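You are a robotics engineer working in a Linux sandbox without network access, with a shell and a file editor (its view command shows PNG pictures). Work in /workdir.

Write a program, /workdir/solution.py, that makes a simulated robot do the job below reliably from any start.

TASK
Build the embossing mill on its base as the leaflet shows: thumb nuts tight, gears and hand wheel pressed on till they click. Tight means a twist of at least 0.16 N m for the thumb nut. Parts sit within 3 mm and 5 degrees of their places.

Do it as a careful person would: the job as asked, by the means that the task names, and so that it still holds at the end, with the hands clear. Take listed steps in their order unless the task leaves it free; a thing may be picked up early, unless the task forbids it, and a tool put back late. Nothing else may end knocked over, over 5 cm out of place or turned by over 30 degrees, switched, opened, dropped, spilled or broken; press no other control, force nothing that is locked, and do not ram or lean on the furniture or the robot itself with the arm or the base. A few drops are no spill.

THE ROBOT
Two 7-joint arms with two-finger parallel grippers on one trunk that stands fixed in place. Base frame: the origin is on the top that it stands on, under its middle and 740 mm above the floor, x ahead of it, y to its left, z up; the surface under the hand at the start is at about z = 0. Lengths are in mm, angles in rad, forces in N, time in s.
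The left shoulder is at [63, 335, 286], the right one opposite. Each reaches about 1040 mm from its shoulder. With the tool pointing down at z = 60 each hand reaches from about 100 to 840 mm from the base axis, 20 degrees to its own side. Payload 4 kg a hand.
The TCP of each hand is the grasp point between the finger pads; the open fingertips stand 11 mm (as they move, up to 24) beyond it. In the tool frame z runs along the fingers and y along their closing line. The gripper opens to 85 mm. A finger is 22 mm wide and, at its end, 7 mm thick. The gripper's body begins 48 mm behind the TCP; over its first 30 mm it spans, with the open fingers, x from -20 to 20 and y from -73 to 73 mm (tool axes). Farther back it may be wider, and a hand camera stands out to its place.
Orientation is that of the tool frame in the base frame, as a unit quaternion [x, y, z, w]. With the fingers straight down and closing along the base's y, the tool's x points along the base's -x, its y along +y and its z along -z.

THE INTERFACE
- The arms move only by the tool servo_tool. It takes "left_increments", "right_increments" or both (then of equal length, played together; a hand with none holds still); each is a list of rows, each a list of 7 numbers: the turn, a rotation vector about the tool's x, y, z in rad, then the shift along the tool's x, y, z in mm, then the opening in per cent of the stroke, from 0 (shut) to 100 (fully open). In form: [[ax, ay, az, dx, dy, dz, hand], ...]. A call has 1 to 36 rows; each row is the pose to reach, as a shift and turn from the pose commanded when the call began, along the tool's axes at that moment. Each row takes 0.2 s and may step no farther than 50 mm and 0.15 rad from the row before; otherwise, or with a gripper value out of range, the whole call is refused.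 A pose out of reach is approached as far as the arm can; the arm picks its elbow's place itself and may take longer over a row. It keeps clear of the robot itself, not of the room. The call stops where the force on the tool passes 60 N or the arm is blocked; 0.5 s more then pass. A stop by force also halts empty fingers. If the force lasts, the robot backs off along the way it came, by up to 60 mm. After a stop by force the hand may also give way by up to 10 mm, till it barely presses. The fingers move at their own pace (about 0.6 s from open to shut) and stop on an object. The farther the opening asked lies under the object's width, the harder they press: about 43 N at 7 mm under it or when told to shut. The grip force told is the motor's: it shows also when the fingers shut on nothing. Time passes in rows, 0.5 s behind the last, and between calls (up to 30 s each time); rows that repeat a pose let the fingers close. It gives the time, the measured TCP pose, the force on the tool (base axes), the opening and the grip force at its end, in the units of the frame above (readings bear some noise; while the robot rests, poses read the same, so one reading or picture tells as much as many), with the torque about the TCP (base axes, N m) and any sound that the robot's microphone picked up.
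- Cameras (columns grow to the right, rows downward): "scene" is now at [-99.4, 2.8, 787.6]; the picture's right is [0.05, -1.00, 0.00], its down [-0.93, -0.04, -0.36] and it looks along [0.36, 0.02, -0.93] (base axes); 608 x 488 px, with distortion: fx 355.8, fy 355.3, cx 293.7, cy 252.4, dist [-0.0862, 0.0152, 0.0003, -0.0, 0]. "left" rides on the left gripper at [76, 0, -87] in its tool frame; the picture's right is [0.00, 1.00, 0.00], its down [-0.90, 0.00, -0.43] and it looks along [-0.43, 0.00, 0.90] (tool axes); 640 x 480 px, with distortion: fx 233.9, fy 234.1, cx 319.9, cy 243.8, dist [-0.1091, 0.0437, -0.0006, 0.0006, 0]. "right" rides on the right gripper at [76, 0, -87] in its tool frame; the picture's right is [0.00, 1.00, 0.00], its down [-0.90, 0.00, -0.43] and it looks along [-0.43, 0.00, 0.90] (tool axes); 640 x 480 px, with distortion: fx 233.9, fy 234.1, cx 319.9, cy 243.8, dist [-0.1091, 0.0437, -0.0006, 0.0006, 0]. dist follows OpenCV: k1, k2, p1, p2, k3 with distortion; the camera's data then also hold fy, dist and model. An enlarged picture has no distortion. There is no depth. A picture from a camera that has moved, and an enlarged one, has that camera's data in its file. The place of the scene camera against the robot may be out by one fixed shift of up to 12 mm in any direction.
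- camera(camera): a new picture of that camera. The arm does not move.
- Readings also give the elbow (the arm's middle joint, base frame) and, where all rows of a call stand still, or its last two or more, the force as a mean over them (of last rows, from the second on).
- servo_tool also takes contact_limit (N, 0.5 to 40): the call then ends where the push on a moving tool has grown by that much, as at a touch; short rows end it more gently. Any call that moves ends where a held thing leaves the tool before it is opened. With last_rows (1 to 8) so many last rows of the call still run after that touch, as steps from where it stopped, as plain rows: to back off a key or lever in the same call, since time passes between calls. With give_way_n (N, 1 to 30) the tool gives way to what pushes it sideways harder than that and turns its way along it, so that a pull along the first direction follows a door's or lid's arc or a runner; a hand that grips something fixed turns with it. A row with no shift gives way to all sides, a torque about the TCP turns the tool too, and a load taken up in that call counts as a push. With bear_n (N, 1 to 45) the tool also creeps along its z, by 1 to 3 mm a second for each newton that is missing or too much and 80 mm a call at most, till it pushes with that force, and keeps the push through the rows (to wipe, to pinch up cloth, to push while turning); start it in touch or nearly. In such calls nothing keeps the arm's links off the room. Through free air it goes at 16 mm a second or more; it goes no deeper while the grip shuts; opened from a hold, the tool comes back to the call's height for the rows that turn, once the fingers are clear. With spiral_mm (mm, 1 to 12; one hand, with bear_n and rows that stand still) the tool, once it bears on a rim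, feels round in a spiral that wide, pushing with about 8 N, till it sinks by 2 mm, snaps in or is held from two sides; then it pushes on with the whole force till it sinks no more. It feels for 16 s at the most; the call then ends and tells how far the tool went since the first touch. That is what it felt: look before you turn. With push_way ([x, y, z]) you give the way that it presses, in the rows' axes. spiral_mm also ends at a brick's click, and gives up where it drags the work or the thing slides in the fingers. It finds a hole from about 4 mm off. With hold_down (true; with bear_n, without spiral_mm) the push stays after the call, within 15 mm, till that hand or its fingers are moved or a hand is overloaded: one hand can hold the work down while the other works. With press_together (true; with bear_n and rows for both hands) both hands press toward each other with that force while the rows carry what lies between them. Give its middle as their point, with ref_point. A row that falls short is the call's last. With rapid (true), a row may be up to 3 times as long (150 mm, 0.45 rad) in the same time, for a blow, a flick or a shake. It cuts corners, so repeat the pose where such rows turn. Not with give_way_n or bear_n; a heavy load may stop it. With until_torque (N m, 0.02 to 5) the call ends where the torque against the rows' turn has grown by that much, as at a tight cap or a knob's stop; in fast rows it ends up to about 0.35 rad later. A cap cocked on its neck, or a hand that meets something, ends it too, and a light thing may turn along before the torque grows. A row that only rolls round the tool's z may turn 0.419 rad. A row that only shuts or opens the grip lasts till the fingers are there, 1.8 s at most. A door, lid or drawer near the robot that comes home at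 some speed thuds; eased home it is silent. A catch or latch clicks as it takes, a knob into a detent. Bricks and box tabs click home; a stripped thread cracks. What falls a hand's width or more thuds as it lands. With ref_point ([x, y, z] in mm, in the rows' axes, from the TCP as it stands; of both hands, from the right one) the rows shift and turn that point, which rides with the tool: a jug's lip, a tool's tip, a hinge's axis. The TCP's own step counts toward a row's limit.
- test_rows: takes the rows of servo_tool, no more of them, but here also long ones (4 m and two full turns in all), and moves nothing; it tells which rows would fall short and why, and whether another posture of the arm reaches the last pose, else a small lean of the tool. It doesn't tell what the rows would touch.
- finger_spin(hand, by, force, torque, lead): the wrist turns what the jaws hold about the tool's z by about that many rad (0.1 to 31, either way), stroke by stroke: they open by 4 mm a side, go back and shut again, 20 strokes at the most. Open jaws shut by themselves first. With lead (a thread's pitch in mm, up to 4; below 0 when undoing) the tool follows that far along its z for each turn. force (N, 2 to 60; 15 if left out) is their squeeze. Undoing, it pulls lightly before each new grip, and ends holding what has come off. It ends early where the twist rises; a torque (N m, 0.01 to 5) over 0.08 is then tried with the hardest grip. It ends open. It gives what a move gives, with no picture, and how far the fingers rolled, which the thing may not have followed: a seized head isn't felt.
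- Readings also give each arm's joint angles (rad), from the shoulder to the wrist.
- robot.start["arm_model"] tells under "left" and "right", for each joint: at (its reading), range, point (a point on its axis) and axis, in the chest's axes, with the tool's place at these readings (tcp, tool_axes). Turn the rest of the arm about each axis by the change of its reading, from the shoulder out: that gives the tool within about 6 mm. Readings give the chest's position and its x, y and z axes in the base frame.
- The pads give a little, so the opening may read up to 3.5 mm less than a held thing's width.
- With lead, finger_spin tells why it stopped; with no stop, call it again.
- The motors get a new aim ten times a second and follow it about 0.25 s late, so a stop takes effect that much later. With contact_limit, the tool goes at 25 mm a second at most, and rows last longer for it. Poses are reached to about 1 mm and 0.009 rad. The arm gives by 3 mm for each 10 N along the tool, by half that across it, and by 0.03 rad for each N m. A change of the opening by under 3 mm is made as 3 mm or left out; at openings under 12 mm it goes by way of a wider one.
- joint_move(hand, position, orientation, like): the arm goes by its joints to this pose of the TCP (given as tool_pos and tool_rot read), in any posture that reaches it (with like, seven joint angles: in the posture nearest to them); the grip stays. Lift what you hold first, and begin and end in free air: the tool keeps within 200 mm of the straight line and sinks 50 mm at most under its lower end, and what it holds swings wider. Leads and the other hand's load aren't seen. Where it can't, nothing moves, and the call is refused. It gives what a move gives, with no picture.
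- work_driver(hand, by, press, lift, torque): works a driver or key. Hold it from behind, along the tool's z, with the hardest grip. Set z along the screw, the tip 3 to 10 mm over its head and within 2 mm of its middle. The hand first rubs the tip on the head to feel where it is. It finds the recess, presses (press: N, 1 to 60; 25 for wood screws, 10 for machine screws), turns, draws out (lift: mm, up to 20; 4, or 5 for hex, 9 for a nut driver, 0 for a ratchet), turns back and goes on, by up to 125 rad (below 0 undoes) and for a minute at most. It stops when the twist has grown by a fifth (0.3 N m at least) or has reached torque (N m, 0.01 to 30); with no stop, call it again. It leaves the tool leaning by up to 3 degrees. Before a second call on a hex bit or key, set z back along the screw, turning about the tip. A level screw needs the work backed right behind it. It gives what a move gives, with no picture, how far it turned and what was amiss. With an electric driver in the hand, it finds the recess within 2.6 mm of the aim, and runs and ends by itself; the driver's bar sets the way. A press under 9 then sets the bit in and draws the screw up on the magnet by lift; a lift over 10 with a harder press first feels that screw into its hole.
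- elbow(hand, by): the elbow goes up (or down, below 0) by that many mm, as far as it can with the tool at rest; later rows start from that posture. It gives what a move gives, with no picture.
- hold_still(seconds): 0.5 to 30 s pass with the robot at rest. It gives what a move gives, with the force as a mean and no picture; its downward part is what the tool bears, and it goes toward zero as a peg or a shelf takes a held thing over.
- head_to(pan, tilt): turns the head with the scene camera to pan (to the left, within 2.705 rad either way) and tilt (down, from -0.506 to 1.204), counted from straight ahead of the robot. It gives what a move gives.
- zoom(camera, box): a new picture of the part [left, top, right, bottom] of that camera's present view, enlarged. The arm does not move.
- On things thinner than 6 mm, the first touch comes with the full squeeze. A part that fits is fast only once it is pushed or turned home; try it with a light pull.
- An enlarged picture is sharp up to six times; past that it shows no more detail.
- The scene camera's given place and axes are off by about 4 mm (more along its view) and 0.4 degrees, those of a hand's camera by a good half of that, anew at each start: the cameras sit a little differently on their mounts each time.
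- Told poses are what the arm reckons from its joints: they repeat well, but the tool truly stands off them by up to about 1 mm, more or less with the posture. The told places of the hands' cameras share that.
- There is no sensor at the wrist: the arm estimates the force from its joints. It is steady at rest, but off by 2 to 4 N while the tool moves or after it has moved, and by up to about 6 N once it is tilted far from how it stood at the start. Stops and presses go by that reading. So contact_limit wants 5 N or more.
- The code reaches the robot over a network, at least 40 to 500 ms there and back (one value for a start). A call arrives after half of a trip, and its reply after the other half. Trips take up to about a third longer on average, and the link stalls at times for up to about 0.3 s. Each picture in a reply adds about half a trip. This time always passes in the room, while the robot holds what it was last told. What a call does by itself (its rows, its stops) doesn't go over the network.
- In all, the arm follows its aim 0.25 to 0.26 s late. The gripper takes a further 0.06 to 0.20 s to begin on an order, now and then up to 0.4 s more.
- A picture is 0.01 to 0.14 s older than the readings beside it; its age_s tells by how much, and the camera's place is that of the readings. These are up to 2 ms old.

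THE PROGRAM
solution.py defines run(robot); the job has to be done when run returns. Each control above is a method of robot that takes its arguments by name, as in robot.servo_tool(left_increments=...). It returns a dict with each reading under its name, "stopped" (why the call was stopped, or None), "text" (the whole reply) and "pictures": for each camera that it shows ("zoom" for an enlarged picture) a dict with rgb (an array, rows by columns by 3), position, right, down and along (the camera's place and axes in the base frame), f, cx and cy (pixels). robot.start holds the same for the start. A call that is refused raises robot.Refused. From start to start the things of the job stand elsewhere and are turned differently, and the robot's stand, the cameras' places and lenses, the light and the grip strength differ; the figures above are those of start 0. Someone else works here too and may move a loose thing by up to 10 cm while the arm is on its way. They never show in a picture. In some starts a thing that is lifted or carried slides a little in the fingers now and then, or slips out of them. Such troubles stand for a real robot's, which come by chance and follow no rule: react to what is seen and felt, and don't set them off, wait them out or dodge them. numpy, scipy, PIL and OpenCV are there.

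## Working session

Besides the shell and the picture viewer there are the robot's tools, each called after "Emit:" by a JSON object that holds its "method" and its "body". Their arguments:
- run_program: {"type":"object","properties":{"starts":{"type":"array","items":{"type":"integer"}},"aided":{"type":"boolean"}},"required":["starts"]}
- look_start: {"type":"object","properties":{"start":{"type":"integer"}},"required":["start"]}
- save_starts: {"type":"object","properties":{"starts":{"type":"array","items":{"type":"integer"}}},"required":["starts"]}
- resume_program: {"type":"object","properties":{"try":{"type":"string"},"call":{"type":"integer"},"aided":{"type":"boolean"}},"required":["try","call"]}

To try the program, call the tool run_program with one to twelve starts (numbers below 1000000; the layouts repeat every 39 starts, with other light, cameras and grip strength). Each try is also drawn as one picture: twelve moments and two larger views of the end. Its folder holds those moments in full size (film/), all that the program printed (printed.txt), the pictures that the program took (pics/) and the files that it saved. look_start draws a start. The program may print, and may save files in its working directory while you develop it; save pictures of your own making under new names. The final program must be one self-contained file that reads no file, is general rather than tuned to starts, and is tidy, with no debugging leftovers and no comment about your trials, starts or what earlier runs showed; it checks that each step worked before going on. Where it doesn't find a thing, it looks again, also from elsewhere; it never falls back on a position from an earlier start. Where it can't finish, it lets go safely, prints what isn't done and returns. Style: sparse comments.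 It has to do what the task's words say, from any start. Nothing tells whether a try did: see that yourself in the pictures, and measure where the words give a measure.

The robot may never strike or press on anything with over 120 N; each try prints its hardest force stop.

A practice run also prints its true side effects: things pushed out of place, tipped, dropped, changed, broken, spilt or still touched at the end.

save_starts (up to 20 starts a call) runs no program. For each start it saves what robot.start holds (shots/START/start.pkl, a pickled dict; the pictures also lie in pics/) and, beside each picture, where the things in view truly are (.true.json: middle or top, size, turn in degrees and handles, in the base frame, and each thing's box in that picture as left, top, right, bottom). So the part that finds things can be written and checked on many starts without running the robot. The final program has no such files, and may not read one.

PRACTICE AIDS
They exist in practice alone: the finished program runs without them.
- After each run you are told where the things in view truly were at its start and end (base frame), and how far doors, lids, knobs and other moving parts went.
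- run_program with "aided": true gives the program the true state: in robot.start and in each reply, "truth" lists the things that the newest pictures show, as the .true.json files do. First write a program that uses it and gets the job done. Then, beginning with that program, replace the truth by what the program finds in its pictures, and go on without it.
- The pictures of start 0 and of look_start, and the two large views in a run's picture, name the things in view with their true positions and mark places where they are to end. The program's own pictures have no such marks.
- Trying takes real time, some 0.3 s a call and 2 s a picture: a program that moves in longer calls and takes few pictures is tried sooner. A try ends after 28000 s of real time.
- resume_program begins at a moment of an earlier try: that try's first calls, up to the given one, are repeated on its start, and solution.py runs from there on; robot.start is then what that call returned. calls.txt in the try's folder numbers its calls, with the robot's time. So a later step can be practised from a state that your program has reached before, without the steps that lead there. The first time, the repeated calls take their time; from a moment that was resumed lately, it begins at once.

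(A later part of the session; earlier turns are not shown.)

Emit:
{"method": "run_program", "body": {"starts": [42,47,51,52,53,54,55,57,58,59,69,72]}}

```text
start 42: the program ran to its end; ended at 1 s after 1 calls; force stops 0; side effects: none; picture: runs/030_start42/film.png
truly, at the start (base frame, mm): side cheek middle [161.0, 395.0, 20.0], turned -92.0 degrees; side cheek middle [389.0, 471.0, 20.0], turned -119.0 degrees; white bearing middle [238.0, 273.0, 20.0], turned -82.0 degrees; white bearing middle [73.0, 212.0, 20.0], turned -15.0 degrees; black bearing middle [161.0, 61.0, 9.0], turned -39.0 degrees; black bearing middle [333.0, 346.0, 9.0], turned 69.0 degrees; pressure pad middle [470.0, 174.0, 4.0], turned -121.0 degrees; pressure pad middle [520.0, 282.0, 4.0], turned 175.0 degrees; feed table middle [282.0, 207.0, 28.0], turned -9.0 degrees; feed table middle [534.0, 440.0, 28.0], turned 166.0 degrees; plain roller middle [433.0, -18.0, 22.0], turned -178.0 degrees; patterned roller middle [506.0, -12.0, 22.0], turned -179.0 degrees; top bridge middle [462.0, -357.0, 16.0], turned 107.0 degrees; thumb nut middle [321.0, -351.0, 9.0], turned 106.0 degrees; thumb nut middle [166.0, -107.0, 9.0], turned 44.0 degrees; thumb nut middle [221.0, -145.0, 9.0], turned 27.0 degrees
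truly, at the end (base frame, mm): side cheek middle [161.0, 395.0, 20.0], turned -92.0 degrees; side cheek middle [389.0, 471.0, 20.0], turned -119.0 degrees; white bearing middle [238.0, 273.0, 20.0], turned -82.0 degrees; white bearing middle [73.0, 212.0, 20.0], turned -15.0 degrees; black bearing middle [161.0, 61.0, 9.0], turned -39.0 degrees; black bearing middle [333.0, 346.0, 9.0], turned 69.0 degrees; pressure pad middle [470.0, 174.0, 4.0], turned -121.0 degrees; pressure pad middle [520.0, 282.0, 4.0], turned 175.0 degrees; feed table middle [282.0, 207.0, 28.0], turned -9.0 degrees; feed table middle [534.0, 440.0, 28.0], turned 166.0 degrees; plain roller middle [433.0, -18.0, 22.0], turned -178.0 degrees; patterned roller middle [506.0, -12.0, 22.0], turned -179.0 degrees; top bridge middle [462.0, -357.0, 16.0], turned 107.0 degrees; thumb nut middle [321.0, -351.0, 9.0], turned 106.0 degrees; thumb nut middle [166.0, -107.0, 9.0], turned 44.0 degrees; thumb nut middle [221.0, -145.0, 9.0], turned 27.0 degrees
EXC ~~^^^^^^^
  File "solution.py", line 946, in find_base
    raise Trouble('the base is not to be seen')
<run_path>.Trouble: the base is not to be seen
 1798861705.2983003 1798861708.9266367

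start 47: the program ran to its end; ended at 2547 s after 706 calls; force stops 0; side effects: none; picture: runs/030_start47/film.png
truly, at the start (base frame, mm): side cheek middle [174.0, 368.0, 20.0], turned 9.0 degrees; side cheek middle [303.0, 291.0, 20.0], turned -93.0 degrees; white bearing middle [231.0, 554.0, 20.0], turned -174.0 degrees; white bearing middle [496.0, 506.0, 20.0], turned 84.0 degrees; black bearing middle [329.0, 559.0, 9.0], turned -153.0 degrees; black bearing middle [150.0, 224.0, 9.0], turned 8.0 degrees; pressure pad middle [576.0, 413.0, 4.0], turned 38.0 degrees; pressure pad middle [259.0, 370.0, 4.0], turned -178.0 degrees; feed table middle [479.0, 316.0, 28.0], turned -76.0 degrees; feed table middle [440.0, 437.0, 28.0], turned 169.0 degrees; plain roller middle [426.0, 132.0, 22.0], turned -176.0 degrees; patterned roller middle [498.0, 141.0, 22.0], turned -177.0 degrees; top bridge middle [512.0, -204.0, 16.0], turned -166.0 degrees; thumb nut middle [487.0, -20.0, 9.0], turned -65.0 degrees; thumb nut middle [410.0, -300.0, 9.0], turned 84.0 degrees; thumb nut middle [241.0, -192.0, 9.0], turned 145.0 degrees
truly, at the end (base frame, mm): side cheek middle [298.0, 40.0, 34.0], turned 90.0 degrees; side cheek middle [298.0, 181.0, 34.0], turned -90.0 degrees; white bearing middle [298.0, 40.0, 74.0], turned -90.0 degrees; white bearing middle [298.0, 181.0, 74.0], turned 90.0 degrees; black bearing middle [298.0, 40.0, 103.0], turned -90.0 degrees; black bearing middle [298.0, 181.0, 103.0], turned 90.0 degrees; pressure pad middle [299.0, 180.0, 115.0], turned 90.0 degrees; pressure pad middle [298.0, 41.0, 115.0], turned -90.0 degrees; feed table middle [348.0, 110.0, 42.0], turned -90.0 degrees; feed table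 middle [248.0, 110.0, 42.0], turned 90.0 degrees; plain roller middle [298.0, 97.0, 54.0], turned -1.0 degrees; patterned roller middle [298.0, 106.0, 93.0], turned -179.0 degrees; top bridge middle [297.0, 111.0, 135.0], turned -90.0 degrees; thumb nut middle [328.0, 180.0, 137.0], turned -65.0 degrees; thumb nut middle [268.0, 40.0, 137.0], turned 92.0 degrees; thumb nut middle [268.0, 180.0, 137.0], turned 148.0 degrees
DONE 1798861687.917314 1798865989.3183503

start 51: the program ran to its end; ended at 1734 s after 438 calls; force stops 0; side effects: none; picture: runs/030_start51/film.png
truly, at the start (base frame, mm): side cheek middle [180.0, 346.0, 20.0], turned -148.0 degrees; side cheek middle [512.0, 523.0, 20.0], turned 15.0 degrees; white bearing middle [379.0, 296.0, 20.0], turned 78.0 degrees; white bearing middle [377.0, 228.0, 20.0], turned -74.0 degrees; black bearing middle [146.0, 88.0, 9.0], turned -48.0 degrees; black bearing middle [134.0, 229.0, 9.0], turned 15.0 degrees; pressure pad middle [207.0, 202.0, 4.0], turned -179.0 degrees; feed table middle [399.0, 406.0, 28.0], turned -120.0 degrees; feed table middle [239.0, 586.0, 28.0], turned 148.0 degrees; plain roller middle [420.0, 50.0, 22.0], turned -175.0 degrees; patterned roller middle [492.0, 59.0, 22.0], turned -177.0 degrees; top bridge middle [459.0, -257.0, 16.0], turned 6.0 degrees; thumb nut middle [312.0, -226.0, 9.0], turned 144.0 degrees; thumb nut middle [328.0, -46.0, 9.0], turned -92.0 degrees; thumb nut middle [379.0, -163.0, 9.0], turned -66.0 degrees; thumb nut middle [166.0, -96.0, 9.0], turned 176.0 degrees
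truly, at the end (base frame, mm): side cheek middle [298.0, 181.0, 34.0], turned -90.0 degrees; side cheek middle [298.0, 40.0, 34.0], turned 90.0 degrees; white bearing middle [298.0, 40.0, 74.0], turned 90.0 degrees; white bearing middle [298.0, 181.0, 74.0], turned -90.0 degrees; black bearing middle [298.0, 40.0, 103.0], turned -90.0 degrees; pressure pad middle [298.0, 41.0, 115.0], turned 90.0 degrees; pressure pad middle [297.0, 180.0, 115.0], turned -90.0 degrees; feed table middle [348.0, 110.0, 42.0], turned -90.0 degrees; feed table middle [248.0, 110.0, 42.0], turned 90.0 degrees; plain roller middle [298.0, 97.0, 54.0], turned 0.0 degrees; patterned roller middle [298.0, 106.0, 93.0], turned -179.0 degrees; top bridge middle [298.0, 110.0, 135.0], turned -90.0 degrees; thumb nut middle [268.0, 180.0, 137.0], turned 148.0 degrees; thumb nut middle [268.0, 40.0, 137.0], turned -92.0 degrees; thumb nut middle [328.0, 180.0, 137.0], turned -65.0 degrees; thumb nut middle [328.0, 40.0, 137.0], turned 177.0 degrees
DONE 1798861720.5597696 1798865124.4723382

start 52: the program ran to its end; ended at 1853 s after 480 calls; force stops 0; side effects: none; picture: runs/030_start52/film.png
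truly, at the start (base frame, mm): side cheek middle [216.0, -84.0, 20.0], turned -142.0 degrees; side cheek middle [221.0, 227.0, 20.0], turned -9.0 degrees; white bearing middle [366.0, 529.0, 20.0], turned -92.0 degrees; white bearing middle [130.0, 113.0, 20.0], turned -38.0 degrees; black bearing middle [301.0, 211.0, 9.0], turned 141.0 degrees; black bearing middle [106.0, 421.0, 9.0], turned -127.0 degrees; pressure pad middle [550.0, 418.0, 4.0], turned 116.0 degrees; pressure pad middle [213.0, 482.0, 4.0], turned 167.0 degrees; feed table middle [426.0, 236.0, 28.0], turned -101.0 degrees; feed table middle [358.0, 437.0, 28.0], turned 21.0 degrees; plain roller middle [383.0, 53.0, 22.0], turned -175.0 degrees; patterned roller middle [455.0, 62.0, 22.0], turned -177.0 degrees; top bridge middle [406.0, -229.0, 16.0], turned -89.0 degrees; thumb nut middle [268.0, -283.0, 9.0], turned -93.0 degrees; thumb nut middle [273.0, -447.0, 9.0], turned -68.0 degrees; thumb nut middle [322.0, -320.0, 9.0], turned -5.0 degrees
truly, at the end (base frame, mm): side cheek middle [248.0, 131.0, 34.0], turned -90.0 degrees; side cheek middle [248.0, -10.0, 34.0], turned -90.0 degrees; white bearing middle [248.0, 131.0, 74.0], turned -90.0 degrees; white bearing middle [248.0, -10.0, 74.0], turned -90.0 degrees; black bearing middle [248.0, 131.0, 103.0], turned 90.0 degrees; black bearing middle [248.0, -9.0, 103.0], turned 90.0 degrees; pressure pad middle [248.0, 130.0, 115.0], turned 90.0 degrees; pressure pad middle [248.0, -10.0, 115.0], turned 91.0 degrees; feed table middle [298.0, 60.0, 42.0], turned -90.0 degrees; feed table middle [198.0, 60.0, 42.0], turned -90.0 degrees; plain roller middle [248.0, 47.0, 54.0], turned -1.0 degrees; patterned roller middle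 [248.0, 56.0, 93.0], turned -179.0 degrees; top bridge middle [249.0, 60.0, 135.0], turned -90.0 degrees; thumb nut middle [218.0, 130.0, 137.0], turned -92.0 degrees; thumb nut middle [218.0, -10.0, 137.0], turned -64.0 degrees; thumb nut middle [278.0, -10.0, 137.0], turned -6.0 degrees
DONE 1798861723.065379 1798865014.7013524

start 53: the program ran to its end; ended at 1828 s after 671 calls; force stops 0; side effects: none; picture: runs/030_start53/film.png
truly, at the start (base frame, mm): side cheek middle [183.0, 54.0, 20.0], turned -147.0 degrees; side cheek middle [120.0, 141.0, 20.0], turned -174.0 degrees; white bearing middle [303.0, 339.0, 20.0], turned 6.0 degrees; white bearing middle [389.0, 446.0, 20.0], turned -147.0 degrees; black bearing middle [294.0, 470.0, 9.0], turned 161.0 degrees; black bearing middle [166.0, 334.0, 9.0], turned 40.0 degrees; pressure pad middle [617.0, 405.0, 4.0], turned -132.0 degrees; pressure pad middle [508.0, 438.0, 4.0], turned 12.0 degrees; feed table middle [452.0, 280.0, 28.0], turned -54.0 degrees; feed table middle [282.0, 624.0, 28.0], turned 74.0 degrees; plain roller middle [418.0, 91.0, 22.0], turned -176.0 degrees; patterned roller middle [490.0, 99.0, 22.0], turned -178.0 degrees; top bridge middle [473.0, -146.0, 16.0], turned 82.0 degrees; thumb nut middle [271.0, -65.0, 9.0], turned 44.0 degrees; thumb nut middle [253.0, -259.0, 9.0], turned -128.0 degrees; thumb nut middle [345.0, -270.0, 9.0], turned -87.0 degrees
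truly, at the end (base frame, mm): side cheek middle [298.0, 180.0, 34.0], turned -90.0 degrees; side cheek middle [298.0, 39.0, 34.0], turned -90.0 degrees; white bearing middle [297.0, 180.0, 74.0], turned 90.0 degrees; white bearing middle [298.0, 40.0, 74.0], turned -90.0 degrees; black bearing middle [298.0, 180.0, 108.0], turned -90.0 degrees; black bearing middle [298.0, 40.0, 103.0], turned 90.0 degrees; pressure pad middle [298.0, 180.0, 120.0], turned 90.0 degrees; pressure pad middle [297.0, 40.0, 116.0], turned 91.0 degrees; feed table middle [349.0, 110.0, 42.0], turned -90.0 degrees; feed table middle [248.0, 110.0, 42.0], turned 90.0 degrees; plain roller middle [298.0, 96.0, 53.0], turned -180.0 degrees; patterned roller middle [298.0, 104.0, 93.0], turned 9.0 degrees; top bridge middle [300.0, 110.0, 140.0], turned 90.0 degrees; thumb nut middle [328.0, 180.0, 139.0], turned -91.0 degrees; thumb nut middle [253.0, -259.0, 9.0], turned -128.0 degrees; thumb nut middle [605.0, -157.0, 13.0], turned -75.0 degrees
EXC ): raise RuntimeError('CAP')
                                                                             ^^^^^^^^^^^^^^^^^^^^^^^^^
RuntimeError: CAP
 1798861722.9301476 1798865729.5693264

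start 54: the program ran to its end; ended at 1701 s after 417 calls; force stops 0; side effects: none; picture: runs/030_start54/film.png
truly, at the start (base frame, mm): side cheek middle [130.0, -38.0, 20.0], turned 15.0 degrees; side cheek middle [221.0, -2.0, 20.0], turned 14.0 degrees; white bearing middle [151.0, 112.0, 20.0], turned -76.0 degrees; white bearing middle [340.0, 78.0, 20.0], turned -103.0 degrees; black bearing middle [312.0, -16.0, 9.0], turned -167.0 degrees; black bearing middle [149.0, 206.0, 9.0], turned -49.0 degrees; pressure pad middle [512.0, 310.0, 4.0], turned 100.0 degrees; pressure pad middle [372.0, 227.0, 4.0], turned 55.0 degrees; feed table middle [443.0, -20.0, 28.0], turned -86.0 degrees; feed table middle [535.0, 147.0, 28.0], turned -20.0 degrees; plain roller middle [426.0, -207.0, 22.0], turned -174.0 degrees; patterned roller middle [498.0, -196.0, 22.0], turned -175.0 degrees; top bridge middle [513.0, -561.0, 16.0], turned 152.0 degrees; thumb nut middle [316.0, -516.0, 9.0], turned -58.0 degrees; thumb nut middle [137.0, -230.0, 9.0], turned 108.0 degrees; thumb nut middle [186.0, -271.0, 9.0], turned 76.0 degrees
truly, at the end (base frame, mm): side cheek middle [298.0, -260.0, 34.0], turned -90.0 degrees; side cheek middle [298.0, -119.0, 34.0], turned -90.0 degrees; white bearing middle [298.0, -260.0, 74.0], turned -90.0 degrees; white bearing middle [297.0, -119.0, 74.0], turned -90.0 degrees; black bearing middle [298.0, -119.0, 103.0], turned 90.0 degrees; black bearing middle [298.0, -260.0, 103.0], turned -90.0 degrees; pressure pad middle [298.0, -259.0, 115.0], turned 90.0 degrees; pressure pad middle [297.0, -120.0, 115.0], turned 91.0 degrees; feed table middle [349.0, -190.0, 42.0], turned -90.0 degrees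; feed table middle [248.0, -189.0, 42.0], turned -90.0 degrees; plain roller middle [298.0, -203.0, 54.0], turned -179.0 degrees; patterned roller middle [298.0, -194.0, 93.0], turned -179.0 degrees; top bridge middle [298.0, -191.0, 135.0], turned 90.0 degrees; thumb nut middle [328.0, -120.0, 137.0], turned -55.0 degrees; thumb nut middle [268.0, -260.0, 137.0], turned 110.0 degrees; thumb nut middle [328.0, -260.0, 137.0], turned 78.0 degrees
DONE 1798861689.3183966 1798864672.6127398

start 55: the program ran to its end; ended at 22 s after 11 calls; force stops 0; side effects: none; picture: runs/030_start55/film.png
truly, at the start (base frame, mm): side cheek middle [413.0, 41.0, 20.0], turned 86.0 degrees; side cheek middle [147.0, -77.0, 20.0], turned -109.0 degrees; white bearing middle [109.0, 114.0, 20.0], turned -116.0 degrees; white bearing middle [159.0, 362.0, 20.0], turned -173.0 degrees; black bearing middle [406.0, 102.0, 9.0], turned -96.0 degrees; black bearing middle [391.0, 227.0, 9.0], turned 60.0 degrees; pressure pad middle [265.0, 85.0, 4.0], turned -112.0 degrees; pressure pad middle [330.0, 320.0, 4.0], turned 115.0 degrees; feed table middle [506.0, 68.0, 28.0], turned -90.0 degrees; feed table middle [524.0, 241.0, 28.0], turned 88.0 degrees; plain roller middle [431.0, -105.0, 22.0], turned 179.0 degrees; patterned roller middle [504.0, -104.0, 22.0], turned 177.0 degrees; top bridge middle [392.0, -402.0, 16.0], turned 80.0 degrees; thumb nut middle [248.0, -447.0, 9.0], turned 157.0 degrees; thumb nut middle [268.0, -201.0, 9.0], turned 96.0 degrees; thumb nut middle [555.0, -412.0, 9.0], turned -113.0 degrees
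truly, at the end (base frame, mm): side cheek middle [413.0, 41.0, 20.0], turned 86.0 degrees; side cheek middle [147.0, -77.0, 20.0], turned -109.0 degrees; white bearing middle [109.0, 114.0, 20.0], turned -116.0 degrees; white bearing middle [159.0, 362.0, 20.0], turned -173.0 degrees; black bearing middle [406.0, 102.0, 9.0], turned -96.0 degrees; black bearing middle [391.0, 227.0, 9.0], turned 60.0 degrees; pressure pad middle [265.0, 85.0, 4.0], turned -112.0 degrees; pressure pad middle [330.0, 320.0, 4.0], turned 115.0 degrees; feed table middle [506.0, 68.0, 28.0], turned -90.0 degrees; feed table middle [524.0, 241.0, 28.0], turned 88.0 degrees; plain roller middle [431.0, -105.0, 22.0], turned 179.0 degrees; patterned roller middle [504.0, -104.0, 22.0], turned 177.0 degrees; top bridge middle [392.0, -402.0, 16.0], turned 80.0 degrees; thumb nut middle [248.0, -447.0, 9.0], turned 157.0 degrees; thumb nut middle [268.0, -201.0, 9.0], turned 96.0 degrees; thumb nut middle [555.0, -412.0, 9.0], turned -113.0 degrees
EXC   raise Trouble(f'the base does not fit the pictures of the {arm.side} hand')
<run_path>.Trouble: the base does not fit the pictures of the left hand
 1798861704.8214934 1798861794.9709415

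start 57: the program ran to its end; ended at 1798 s after 529 calls; force stops 0; side effects: none; picture: runs/030_start57/film.png
truly, at the start (base frame, mm): side cheek middle [199.0, -180.0, 20.0], turned 168.0 degrees; side cheek middle [110.0, -9.0, 20.0], turned -76.0 degrees; white bearing middle [362.0, -61.0, 20.0], turned 98.0 degrees; white bearing middle [598.0, 129.0, 20.0], turned -135.0 degrees; black bearing middle [288.0, 12.0, 9.0], turned -70.0 degrees; black bearing middle [391.0, 53.0, 9.0], turned -89.0 degrees; pressure pad middle [389.0, 161.0, 4.0], turned -147.0 degrees; pressure pad middle [118.0, 111.0, 4.0], turned 96.0 degrees; feed table middle [490.0, -17.0, 28.0], turned -98.0 degrees; feed table middle [429.0, 259.0, 28.0], turned 165.0 degrees; plain roller middle [420.0, -221.0, 22.0], turned -168.0 degrees; patterned roller middle [491.0, -204.0, 22.0], turned -170.0 degrees; top bridge middle [571.0, -553.0, 16.0], turned 153.0 degrees; thumb nut middle [330.0, -350.0, 9.0], turned -75.0 degrees; thumb nut middle [215.0, -409.0, 9.0], turned 132.0 degrees; thumb nut middle [255.0, -521.0, 9.0], turned -150.0 degrees
truly, at the end (base frame, mm): side cheek middle [298.0, -119.0, 34.0], turned 90.0 degrees; side cheek middle [298.0, -260.0, 34.0], turned -90.0 degrees; white bearing middle [298.0, -119.0, 74.0], turned 90.0 degrees; white bearing middle [298.0, -260.0, 74.0], turned 90.0 degrees; black bearing middle [298.0, -260.0, 103.0], turned -90.0 degrees; black bearing middle [298.0, -119.0, 103.0], turned -90.0 degrees; pressure pad middle [298.0, -260.0, 115.0], turned -90.0 degrees; feed table middle [348.0, -189.0, 42.0], turned -90.0 degrees; feed table middle [248.0, -190.0, 42.0], turned 90.0 degrees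; plain roller middle [298.0, -203.0, 54.0], turned -180.0 degrees; patterned roller middle [298.0, -194.0, 93.0], turned -179.0 degrees; top bridge middle [297.0, -190.0, 135.0], turned 90.0 degrees; thumb nut middle [328.0, -120.0, 137.0], turned -62.0 degrees; thumb nut middle [268.0, -260.0, 137.0], turned 133.0 degrees; thumb nut middle [268.0, -120.0, 137.0], turned -149.0 degrees; thumb nut middle [328.0, -260.0, 137.0], turned 88.0 degrees
DONE 1798861704.2412992 1798865060.428534

start 58: the program ran to its end; ended at 1564 s after 447 calls; force stops 0; side effects: none; picture: runs/030_start58/film.png
truly, at the start (base frame, mm): side cheek middle [227.0, 181.0, 20.0], turned -179.0 degrees; side cheek middle [163.0, 423.0, 20.0], turned 38.0 degrees; white bearing middle [37.0, 187.0, 20.0], turned 153.0 degrees; white bearing middle [264.0, 326.0, 20.0], turned 83.0 degrees; black bearing middle [339.0, 122.0, 9.0], turned -33.0 degrees; black bearing middle [113.0, -59.0, 9.0], turned 21.0 degrees; pressure pad middle [373.0, 284.0, 4.0], turned 68.0 degrees; pressure pad middle [494.0, 243.0, 4.0], turned -59.0 degrees; feed table middle [423.0, 117.0, 28.0], turned -82.0 degrees; feed table middle [551.0, 409.0, 28.0], turned 14.0 degrees; plain roller middle [369.0, -69.0, 22.0], turned -179.0 degrees; patterned roller middle [442.0, -66.0, 22.0], turned 179.0 degrees; top bridge middle [542.0, -370.0, 16.0], turned 169.0 degrees; thumb nut middle [240.0, -149.0, 9.0], turned 127.0 degrees; thumb nut middle [85.0, -222.0, 9.0], turned 119.0 degrees; thumb nut middle [199.0, -543.0, 9.0], turned 83.0 degrees
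truly, at the end (base frame, mm): side cheek middle [248.0, -111.0, 34.0], turned -90.0 degrees; side cheek middle [248.0, 31.0, 34.0], turned 90.0 degrees; white bearing middle [248.0, -110.0, 74.0], turned 90.0 degrees; white bearing middle [248.0, 30.0, 74.0], turned 90.0 degrees; black bearing middle [248.0, -110.0, 103.0], turned -90.0 degrees; pressure pad middle [249.0, -111.0, 115.0], turned 90.0 degrees; pressure pad middle [247.0, 29.0, 116.0], turned -90.0 degrees; feed table middle [298.0, -40.0, 42.0], turned -90.0 degrees; feed table middle [198.0, -40.0, 42.0], turned -90.0 degrees; plain roller middle [248.0, -54.0, 54.0], turned 180.0 degrees; patterned roller middle [248.0, -46.0, 93.0], turned -180.0 degrees; top bridge middle [247.0, -40.0, 135.0], turned -90.0 degrees; thumb nut middle [683.0, -430.0, 13.0], turned -29.0 degrees; thumb nut middle [278.0, -110.0, 137.0], turned 123.0 degrees; thumb nut middle [218.0, 30.0, 137.0], turned 82.0 degrees; thumb nut middle [278.0, 30.0, 137.0], turned -84.0 degrees
EXC  "solution.py", line 1974, in shove
    raise Hopeless(f'no hand can take the {thing.kind.name}')
<run_path>.Hopeless: no hand can take the thumb nut
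 1798861705.8089235 1798864494.6378372

start 59: the program ran to its end; ended at 1788 s after 491 calls; force stops 0; side effects: none; picture: runs/030_start59/film.png
truly, at the start (base frame, mm): side cheek middle [156.0, 107.0, 20.0], turned 23.0 degrees; white bearing middle [367.0, 561.0, 20.0], turned 23.0 degrees; white bearing middle [326.0, 436.0, 20.0], turned 33.0 degrees; black bearing middle [216.0, 247.0, 9.0], turned -64.0 degrees; black bearing middle [329.0, 331.0, 9.0], turned 155.0 degrees; pressure pad middle [151.0, 569.0, 4.0], turned -109.0 degrees; pressure pad middle [134.0, 217.0, 4.0], turned 2.0 degrees; feed table middle [440.0, 269.0, 28.0], turned -90.0 degrees; feed table middle [599.0, 450.0, 28.0], turned -145.0 degrees; plain roller middle [415.0, 83.0, 22.0], turned 179.0 degrees; patterned roller middle [487.0, 85.0, 22.0], turned 178.0 degrees; top bridge middle [457.0, -233.0, 16.0], turned -6.0 degrees; thumb nut middle [192.0, -259.0, 9.0], turned -97.0 degrees; thumb nut middle [239.0, -146.0, 9.0], turned -101.0 degrees; thumb nut middle [398.0, -69.0, 9.0], turned 22.0 degrees; thumb nut middle [195.0, -214.0, 9.0], turned -98.0 degrees
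truly, at the end (base frame, mm): side cheek middle [298.0, 40.0, 34.0], turned 90.0 degrees; side cheek middle [299.0, 181.0, 34.0], turned -90.0 degrees; white bearing middle [298.0, 181.0, 74.0], turned 90.0 degrees; white bearing middle [298.0, 40.0, 74.0], turned -90.0 degrees; black bearing middle [298.0, 41.0, 103.0], turned -90.0 degrees; black bearing middle [298.0, 181.0, 103.0], turned 90.0 degrees; pressure pad middle [298.0, 181.0, 115.0], turned -90.0 degrees; pressure pad middle [298.0, 40.0, 115.0], turned 90.0 degrees; feed table middle [348.0, 111.0, 42.0], turned -90.0 degrees; feed table middle [247.0, 111.0, 42.0], turned -90.0 degrees; plain roller middle [298.0, 97.0, 54.0], turned -179.0 degrees; patterned roller middle [298.0, 106.0, 93.0], turned -179.0 degrees; top bridge middle [297.0, 111.0, 135.0], turned 90.0 degrees; thumb nut middle [268.0, 40.0, 137.0], turned -97.0 degrees; thumb nut middle [268.0, 180.0, 137.0], turned -99.0 degrees; thumb nut middle [328.0, 180.0, 137.0], turned 23.0 degrees
DONE 1798861689.7456703 1798865161.6467016

start 69: the program ran to its end; ended at 3506 s after 1227 calls; force stops 0; side effects: none; picture: runs/030_start69/film.png
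truly, at the start (base frame, mm): side cheek middle [291.0, -80.0, 20.0], turned -84.0 degrees; side cheek middle [288.0, 233.0, 20.0], turned 154.0 degrees; white bearing middle [357.0, 127.0, 20.0], turned -89.0 degrees; white bearing middle [100.0, 185.0, 20.0], turned -154.0 degrees; black bearing middle [173.0, -180.0, 9.0], turned -13.0 degrees; black bearing middle [351.0, 7.0, 9.0], turned 98.0 degrees; pressure pad middle [246.0, 56.0, 4.0], turned 1.0 degrees; pressure pad middle [452.0, 184.0, 4.0], turned 145.0 degrees; feed table middle [464.0, 62.0, 28.0], turned -78.0 degrees; feed table middle [652.0, 143.0, 28.0], turned 78.0 degrees; plain roller middle [430.0, -201.0, 22.0], turned -179.0 degrees; patterned roller middle [502.0, -197.0, 22.0], turned 179.0 degrees; top bridge middle [436.0, -463.0, 16.0], turned 1.0 degrees; thumb nut middle [193.0, -459.0, 9.0], turned 30.0 degrees; thumb nut middle [303.0, -504.0, 9.0], turned -82.0 degrees; thumb nut middle [253.0, -314.0, 9.0], turned 1.0 degrees
truly, at the end (base frame, mm): side cheek middle [299.0, -260.0, 34.0], turned -90.0 degrees; side cheek middle [299.0, -120.0, 34.0], turned 90.0 degrees; white bearing middle [299.0, -120.0, 74.0], turned -90.0 degrees; white bearing middle [299.0, -259.0, 74.0], turned -90.0 degrees; black bearing middle [299.0, -260.0, 108.0], turned 90.0 degrees; black bearing middle [299.0, -120.0, 103.0], turned 90.0 degrees; pressure pad middle [298.0, -260.0, 121.0], turned -90.0 degrees; pressure pad middle [299.0, -120.0, 116.0], turned 90.0 degrees; feed table middle [348.0, -190.0, 42.0], turned -90.0 degrees; feed table middle [248.0, -190.0, 42.0], turned 90.0 degrees; plain roller middle [299.0, -204.0, 54.0], turned -180.0 degrees; patterned roller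 middle [299.0, -195.0, 93.0], turned -179.0 degrees; top bridge middle [436.0, -463.0, 16.0], turned 1.0 degrees; thumb nut middle [193.0, -459.0, 9.0], turned 30.0 degrees; thumb nut middle [303.0, -504.0, 9.0], turned -82.0 degrees; thumb nut middle [253.0, -314.0, 9.0], turned 1.0 degrees
EXC ): raise RuntimeError('CAP')
                                                                             ^^^^^^^^^^^^^^^^^^^^^^^^^
RuntimeError: CAP
 1798861722.1989613 1798867172.2227173

start 72: the program ran to its end; ended at 1678 s after 429 calls; force stops 0; side effects: none; picture: runs/030_start72/film.png
truly, at the start (base frame, mm): side cheek middle [95.0, 45.0, 20.0], turned 49.0 degrees; side cheek middle [62.0, 440.0, 20.0], turned -68.0 degrees; white bearing middle [277.0, 479.0, 20.0], turned 71.0 degrees; white bearing middle [249.0, 311.0, 20.0], turned -19.0 degrees; black bearing middle [18.0, 240.0, 9.0], turned -116.0 degrees; black bearing middle [263.0, 400.0, 9.0], turned 82.0 degrees; pressure pad middle [268.0, 548.0, 4.0], turned -87.0 degrees; pressure pad middle [594.0, 466.0, 4.0], turned 92.0 degrees; feed table middle [409.0, 392.0, 28.0], turned 83.0 degrees; feed table middle [509.0, 576.0, 28.0], turned 59.0 degrees; plain roller middle [376.0, 186.0, 22.0], turned 176.0 degrees; patterned roller middle [449.0, 184.0, 22.0], turned 174.0 degrees; top bridge middle [384.0, -141.0, 16.0], turned 80.0 degrees; thumb nut middle [203.0, 7.0, 9.0], turned -12.0 degrees; thumb nut middle [122.0, -170.0, 9.0], turned -38.0 degrees; thumb nut middle [373.0, 5.0, 9.0], turned 103.0 degrees
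truly, at the end (base frame, mm): side cheek middle [248.0, 90.0, 34.0], turned 90.0 degrees; side cheek middle [248.0, 231.0, 34.0], turned -90.0 degrees; white bearing middle [248.0, 91.0, 74.0], turned 90.0 degrees; white bearing middle [248.0, 231.0, 74.0], turned -90.0 degrees; black bearing middle [248.0, 90.0, 103.0], turned -90.0 degrees; black bearing middle [248.0, 231.0, 103.0], turned 90.0 degrees; pressure pad middle [248.0, 90.0, 115.0], turned -91.0 degrees; pressure pad middle [247.0, 230.0, 115.0], turned 91.0 degrees; feed table middle [298.0, 160.0, 42.0], turned 90.0 degrees; feed table middle [198.0, 160.0, 42.0], turned 90.0 degrees; plain roller middle [248.0, 147.0, 54.0], turned -171.0 degrees; patterned roller middle [248.0, 156.0, 93.0], turned -179.0 degrees; top bridge middle [248.0, 160.0, 135.0], turned 90.0 degrees; thumb nut middle [278.0, 230.0, 137.0], turned -9.0 degrees; thumb nut middle [278.0, 90.0, 137.0], turned -38.0 degrees; thumb nut middle [218.0, 90.0, 137.0], turned 106.0 degrees
DONE 1798861688.717876 1798864821.6339216
```

```bash
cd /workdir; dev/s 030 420
```

```text
## 030_start42
  : !!<run_path>.Trouble: the base is not to be seen
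## 030_start47
  2 feed t@44: [44 SEARCH]
  3 side c@66: [75 left fingers] thud96 [96 left fingers] RELOC
  4 side c@138: RELOC [190 cannot be approached] [210 cannot be approached] RELOC [233 cannot be approached] SL255(0.78 2,-4,5d) [255 has slid too far in fingers] RELOC sp
  10 black@382: sp
  13 top b@430: [438 top bridge left fingers] sp OFF466[0.79, -1.94, 0.44, -0.85, -0.05, 0.62]
  15 thumb@485: thud493 [493 left fingers] [505 SEARCH]
  16 thumb@536: OFF551[0.85, 0.59, 0.0, 5.71, -0.65, 0.42] [551 SQUARE [   2.17    1.69   29.63   22.33 ]
  17 thumb@564: RELOC OFF595[0.84, -0.41, 0.07, 7.68, 0.51, 0.38] [595 SQUARE [-11.36 -13.24  15.03 -35.34  85.]
  19 blue @632: [643 LEAN ar: 63 N] [643 right arm fell short: stopped in row 11 ]
## 030_start51
  2 feed t@43: [43 SEARCH]
  4 side c@119: RELOC
  5 plain @148: SL156(0.51 -0,-0,-2d)
  7 white @181: sp
  8 patter@197: SL205(0.53 3,-2,-2d)
  9 black @213: sp
  10 black@230: sp OFF247[0.81, 1.96, 0.33, -1.06, -0.44, -0.37]
  12 press@263: sp
  13 top b@279: sp
## 030_start52
  1 feed t@28: SL37(0.73 -1,5,-1d)
  3 side c@58: [64 fingers did not close on side cheek] sp
  4 side c@94: sp
  6 white @127: sp
  9 black @174: sp
  10 black@189: [189 SEARCH]
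  13 top b@283: sp
  16 thumb@338: OFF353[0.87, 0.77, 0.05, 6.63, 0.07, 0.42] [353 SQUARE [ -3.71  -0.84  29.36   0.02 169.]
  17 thumb@365: OFF381[0.83, -1.03, -0.29, 7.16, 0.39, -0.38] [381 SQUARE [  3.28   2.4   31.27 176.29  23.] OFF393[0.85, -0.47, -2.17, -0.77, -0.13, -0.62]
  20 hand @435: thud444 [444 hand wheel left fingers]
## 030_start53
  2 feed t@44: [44 SEARCH]
  6 white @145: sp
  9 black @193: thud200 [200 left fingers] sp
  10 black@229: RELOC [238 left fingers] RELOC [256 fingers did not close on black bearing] RELOC OFF304[0.81, 0.86, 0.78, 5.26, -0.11, 0.11]
  12 press@327: sp sp OFF354[0.95, 0.19, -0.57, 3.64, 0.04, 0.17] OFF360[0.93, 0.12, -0.34, 3.89, -0.1, 0.28] OFF366[0.93, 0.13, -0.51, 3.45, -0.02, -0.11] OFF373[0.86, 0.21, -0.48, 2.66, 0.38, 0.4]
  13 top b@373: OFF389[0.73, 0.18, 0.14, 2.73, 2.17, 0.3]
  14 thumb@389: sp OFF410[0.86, -0.64, -0.04, 1.19, 0.49, -0.52]
  15 thumb@410: [424 left fingers] [436 SEARCH] OFF643[0.84, -0.43, 1.53, 8.65, -0.76, 1.45] [643 SQUARE [  4.02   0.11  29.56 176.44  23.] OFF653[0.8, 0.55, -0.58, 6.22, 0.36, 0.58] [653 SQUARE [  0.     0.    28.53   0.   180.] OFF662[0.83, 0.6, 0.29, 6.16, -0.11, 0.55] [662 SQUARE [  0.     0.    28.53   0.   180.] !!RuntimeError: CAP
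## 030_start54
  3 side c@60: sp
  4 side c@77: RELOC
  6 white @122: sp
  7 white @137: sp
  8 patter@154: SL161(0.55 -2,4,-2d) OFF169[0.64, 0.54, 0.23, 1.12, 0.38, 0.0]
  12 press@216: sp
  13 top b@233: sp
  14 thumb@250: sp
  16 thumb@293: OFF310[0.83, 0.08, 0.02, 7.28, 0.38, -0.54] [310 SQUARE [ -3.05  -7.09  28.36 155.62  89.]
  17 thumb@322: OFF337[0.86, -0.76, -0.86, 7.09, 0.06, -0.57] [337 SQUARE [  3.57   2.11  30.16 162.07  67.]
  18 yello@349: SL359(0.47 0,0,1d) sp
## 030_start55
  : !!run_path>.Trouble: the base does not fit the pictures of the left hand
## 030_start57
  0 way@28: RELOC
  4 side c@87: sp
  7 white @135: [144 left fingers] RELOC sp
  8 patter@190: SL198(0.55 4,-3,-2d)
  9 black @206: [214 left fingers]
  10 black@242: sp
  11 press@258: thud266 [266 left fingers]
  16 thumb@366: sp OFF386[0.87, -0.43, 1.83, 7.74, -0.54, -0.43] [386 SQUARE [   2.2    -3.08   30.45 -162.28 ]
  17 thumb@398: OFF413[0.85, -1.07, 0.79, 6.59, 0.32, -0.44] [413 SQUARE [   3.65   -1.66   31.35 -173.29 ]
  20 hand @470: [470 SEARCH]
## 030_start58
  0 way@28: RELOC
  1 feed t@41: [46 something is in way of fingers at feed t]
  4 side c@105: [105 SEARCH] sp
  8 patter@231: SL239(0.6 -2,4,-2d)
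  12 press@296: sp
  14 thumb@330: sp OFF352[0.91, -0.41, -1.82, -1.0, 0.05, -0.5]
  15 thumb@352: OFF368[0.83, -0.75, -0.11, 6.47, -0.35, -0.51] [368 SQUARE [  3.57   1.23  29.97 179.22  -0.] OFF381[0.86, -0.26, -1.95, -0.55, 0.7, -0.5]
  16 thumb@381: [390 left fingers] [402 SEARCH] OFF426[0.84, -0.23, -0.95, 7.11, 0.45, -0.39] [426 SQUARE [  3.91   3.81  31.09 157.13  65.]
  17 thumb@439: [445 SHOVE [ 683.57 -430.66   12.72]] !!<run_path>.Hopeless: no hand can take the thumb nut
## 030_start59
  4 side c@76: [76 SEARCH] sp
  6 white @155: [162 left fingers]
  7 white @190: RELOC SL213(0.76 6,-5,3d) sp sp SL222(0.89 -7,8,0d) sp OFF230[0.8, 0.42, -0.03, 1.01, -0.19, -0.02]
  9 black @245: sp
  10 black@260: sp sp
  11 press@278: sp
  12 press@294: sp sp OFF314[0.93, 1.85, -0.59, -1.15, 0.13, 0.0]
  13 top b@314: SL323(0.63 -1,5,0d) sp sp
  15 thumb@351: OFF366[0.83, -0.96, -0.4, 6.38, -0.28, -0.51] [366 SQUARE [  3.4   -0.27  30.98 179.28  -0.]
  18 yello@417: sp
## 030_start69
  0 way@28: RELOC [68 cannot be approached] RELOC [108 cannot be approached] RELOC [148 cannot be approached] RELOC [188 cannot be approached] RELOC [228 cannot be approached] RELOC [268 cannot be approached] RELOC [308 cannot be approached] RELOC [348 cannot be approached] RELOC [388 cannot be approached] RELOC [428 cannot be approached] RELOC [468 cannot be approached] RELOC [508 cannot be approached] RELOC [548 cann
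  3 side c@713: sp
  4 side c@731: RELOC
  6 white @776: sp
  7 white @792: sp
  9 black @825: sp
  10 black@840: [847 fingers did not close on black bearing] [867 left fingers] RELOC [887 left fingers] [910 left fingers] OFF938[0.81, 0.2, -0.08, 4.26, 0.02, 0.84] OFF944[0.85, -0.21, 0.06, 3.06, 0.11, 1.04] OFF950[0.87, -0.46, -0.37, 1.33, 0.16, 0.69]
  12 press@966: OFF982[0.79, 0.47, 0.39, 5.42, -0.03, 0.87] OFF988[0.71, 0.45, 0.4, 5.2, -0.06, 0.61] OFF994[0.79, -0.38, 0.2, 4.95, 0.06, -0.3] OFF1000[0.73, -0.35, -0.55, 7.7, 1.22, -0.12] OFF1006[0.8, -0.19, -0.5, 7.43, 1.32, 0.13] [1006 is not on its seat] [1016 SEARCH] RELOC [1037 SEARCH] RELOC [1058 SEARCH] RELOC [1079 SEARCH] RELOC [1100 SEARCH] RELOC [1121 SEARCH] RELOC [1142 SEARCH] RELOC [1163 SEARCH] RELOC [
## 030_start72
  0 way@30: RELOC
  3 side c@74: sp
  4 side c@92: [92 SEARCH] sp
  5 plain @135: OFF150[0.61, -0.71, 1.69, -3.1, 0.87, 0.0]
  6 white @150: sp
  9 black @198: sp
  14 thumb@281: sp
  15 thumb@302: sp
  16 thumb@323: sp
```

```bash
cd /workdir && cat dev/zm.py; dev/l 030_start55 0 99 200 | head -30; python3 dev/zm.py 3 030_start42:1 030_start55:1,2,6,8,10
```

```text
# montage across runs: dev/zm.py COLS run:n run:n ...
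import sys,pickle,cv2,numpy as np
cols=int(sys.argv[1]); ims=[]
for a in sys.argv[2:]:
    d,ns=a.split(':')
    for n in ns.split(','):
        p=pickle.load(open(f'/workdir/runs/{d}/z{n}.pkl','rb')); im=cv2.imdecode(p['rgb'],1)[:,:,::-1]
        im=cv2.resize(im,(1600//cols,1200//cols),interpolation=cv2.INTER_AREA).copy(); cv2.putText(im,f'{d[-7:]}:{n}',(4,16),0,0.55,(0,0,255),2); ims.append(im)
while len(ims)%cols: ims.append(0*ims[0])
cv2.imwrite('/workdir/view/a.jpg',np.vstack([np.hstack(ims[i:i+cols]) for i in range(0,len(ims),cols)]),[1,85])
3 sv left 15 {} [524.4, 328.6, 794.4] gap 85.2 F [0.6, -0.7, -0.6]  
4 sv right 10 {} [301.7, -82.9, 278.8] gap 85.2 F [-0.9, 0.0, 0.8]  
6 sv right 14 {} [308.5, -144.6, 210.0] gap 85.2 F [0.1, 1.0, 2.1]  
8 sv right 15 {} [341.8, -86.4, 236.8] gap 85.2 F [-0.4, 1.2, 1.1]  
10 sv right 15 {} [304.0, -47.4, 207.5] gap 85.2 F [-0.3, -0.8, 0.3]  
11 Traceback (most recent call last):
 File "solution.py", line 2266, in run
 job = Job(robot); job.prepare(); save(job, 'prepared')
 ~~~~~~~~~~~^^
 File "solution.py", line 1833, in prepare
 world.face_triangle(self.calibrate(self.use(arm)))
 ~~~~~~~~~~~~~~^^^^^^^^^^^^^^^
 File "solution.py", line 1822, in calibrate
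 raise Trouble(f'the base does not fit the pictures of the {arm.side} hand')
<run_path>.Trouble: the base does not fit the pictures of the left hand
Traceback (most recent call last):
  File "/workdir/dev/zm.py", line 7, in <module>
    p=pickle.load(open(f'/workdir/runs/{d}/z{n}.pkl','rb')); im=cv2.imdecode(p['rgb'],1)[:,:,::-1]
                  ~~~~^^^^^^^^^^^^^^^^^^^^^^^^^^^^^^^^^^^^
FileNotFoundError: [Errno 2] No such file or directory: '/workdir/runs/030_start55/z6.pkl'
```

View /workdir/view/a.jpg

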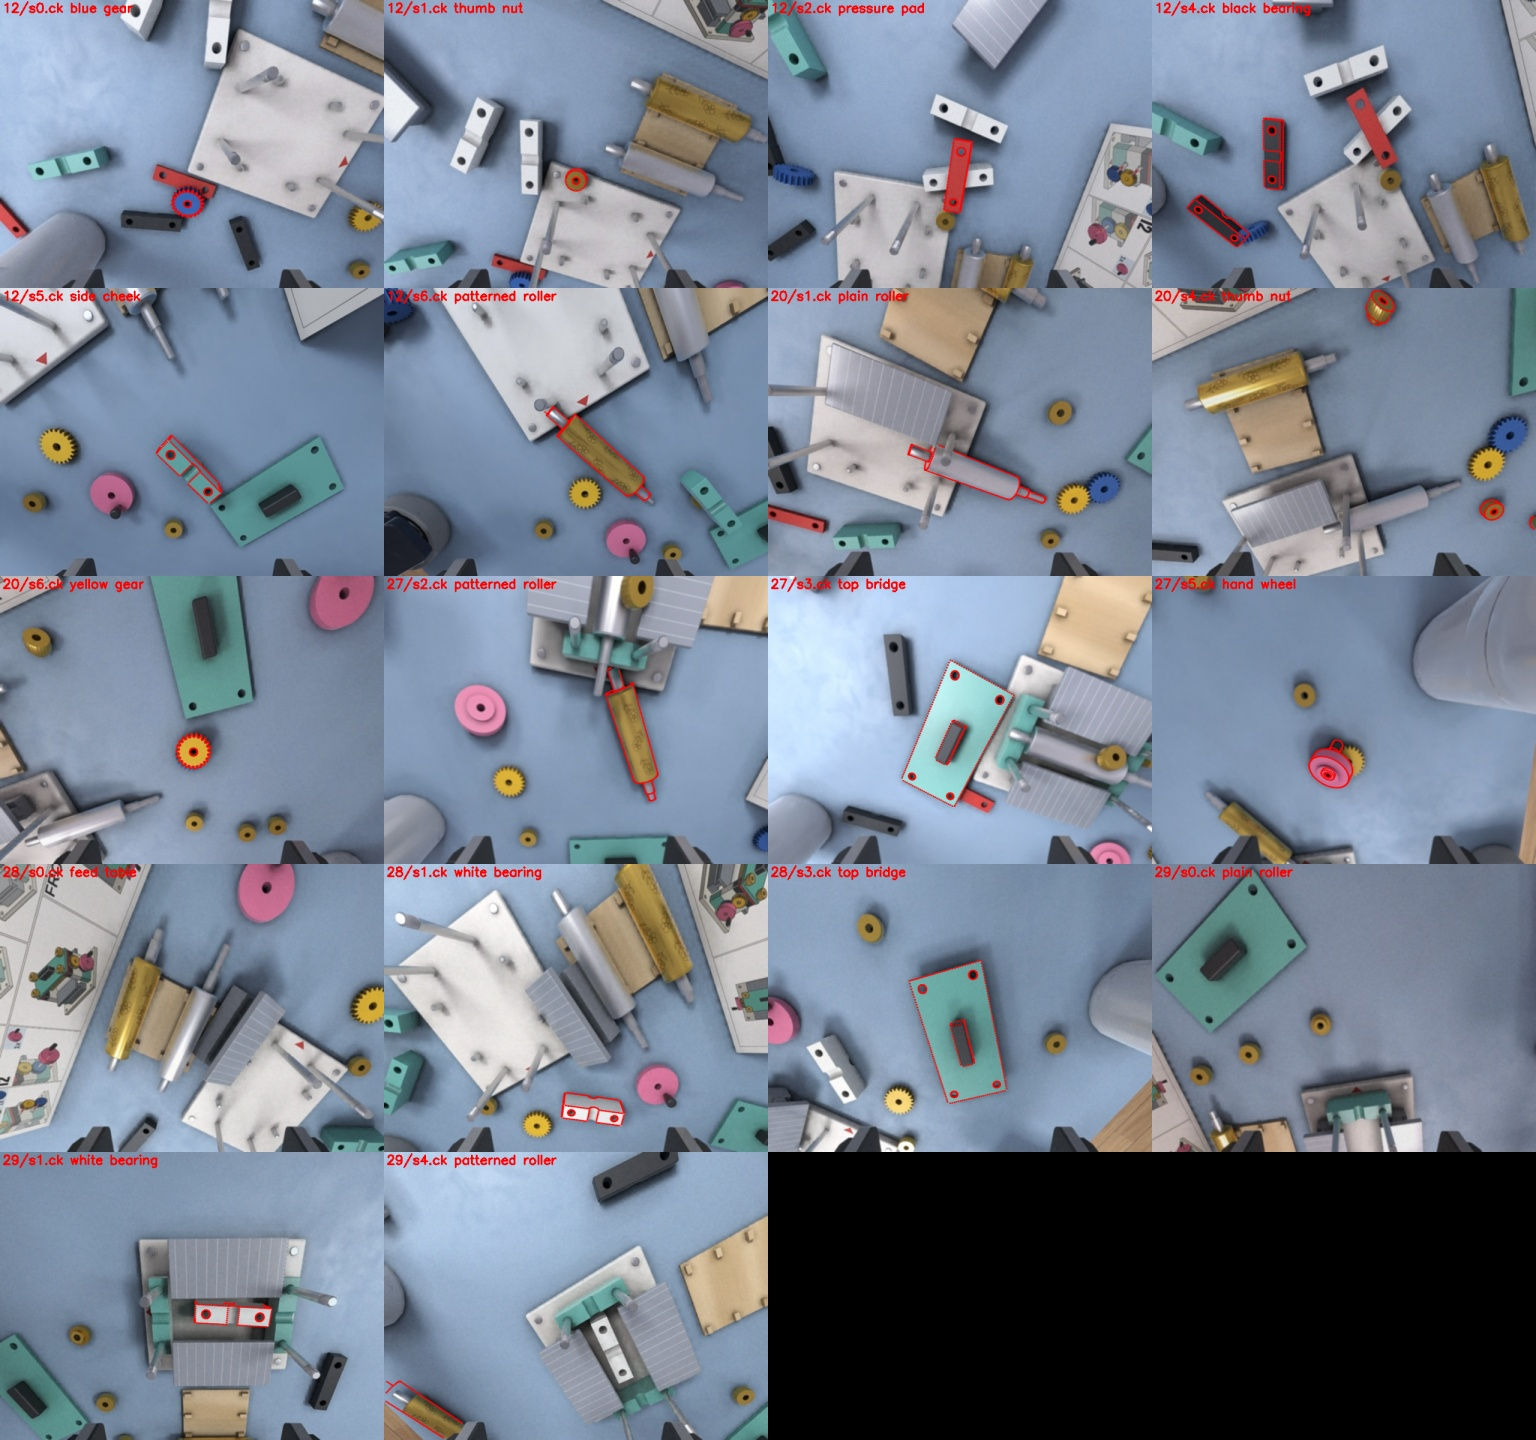

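```bash
cd /workdir && python3 dev/zm.py 3 030_start42:1 030_start55:1,2,5,7,9
```

```text
(no output)
```

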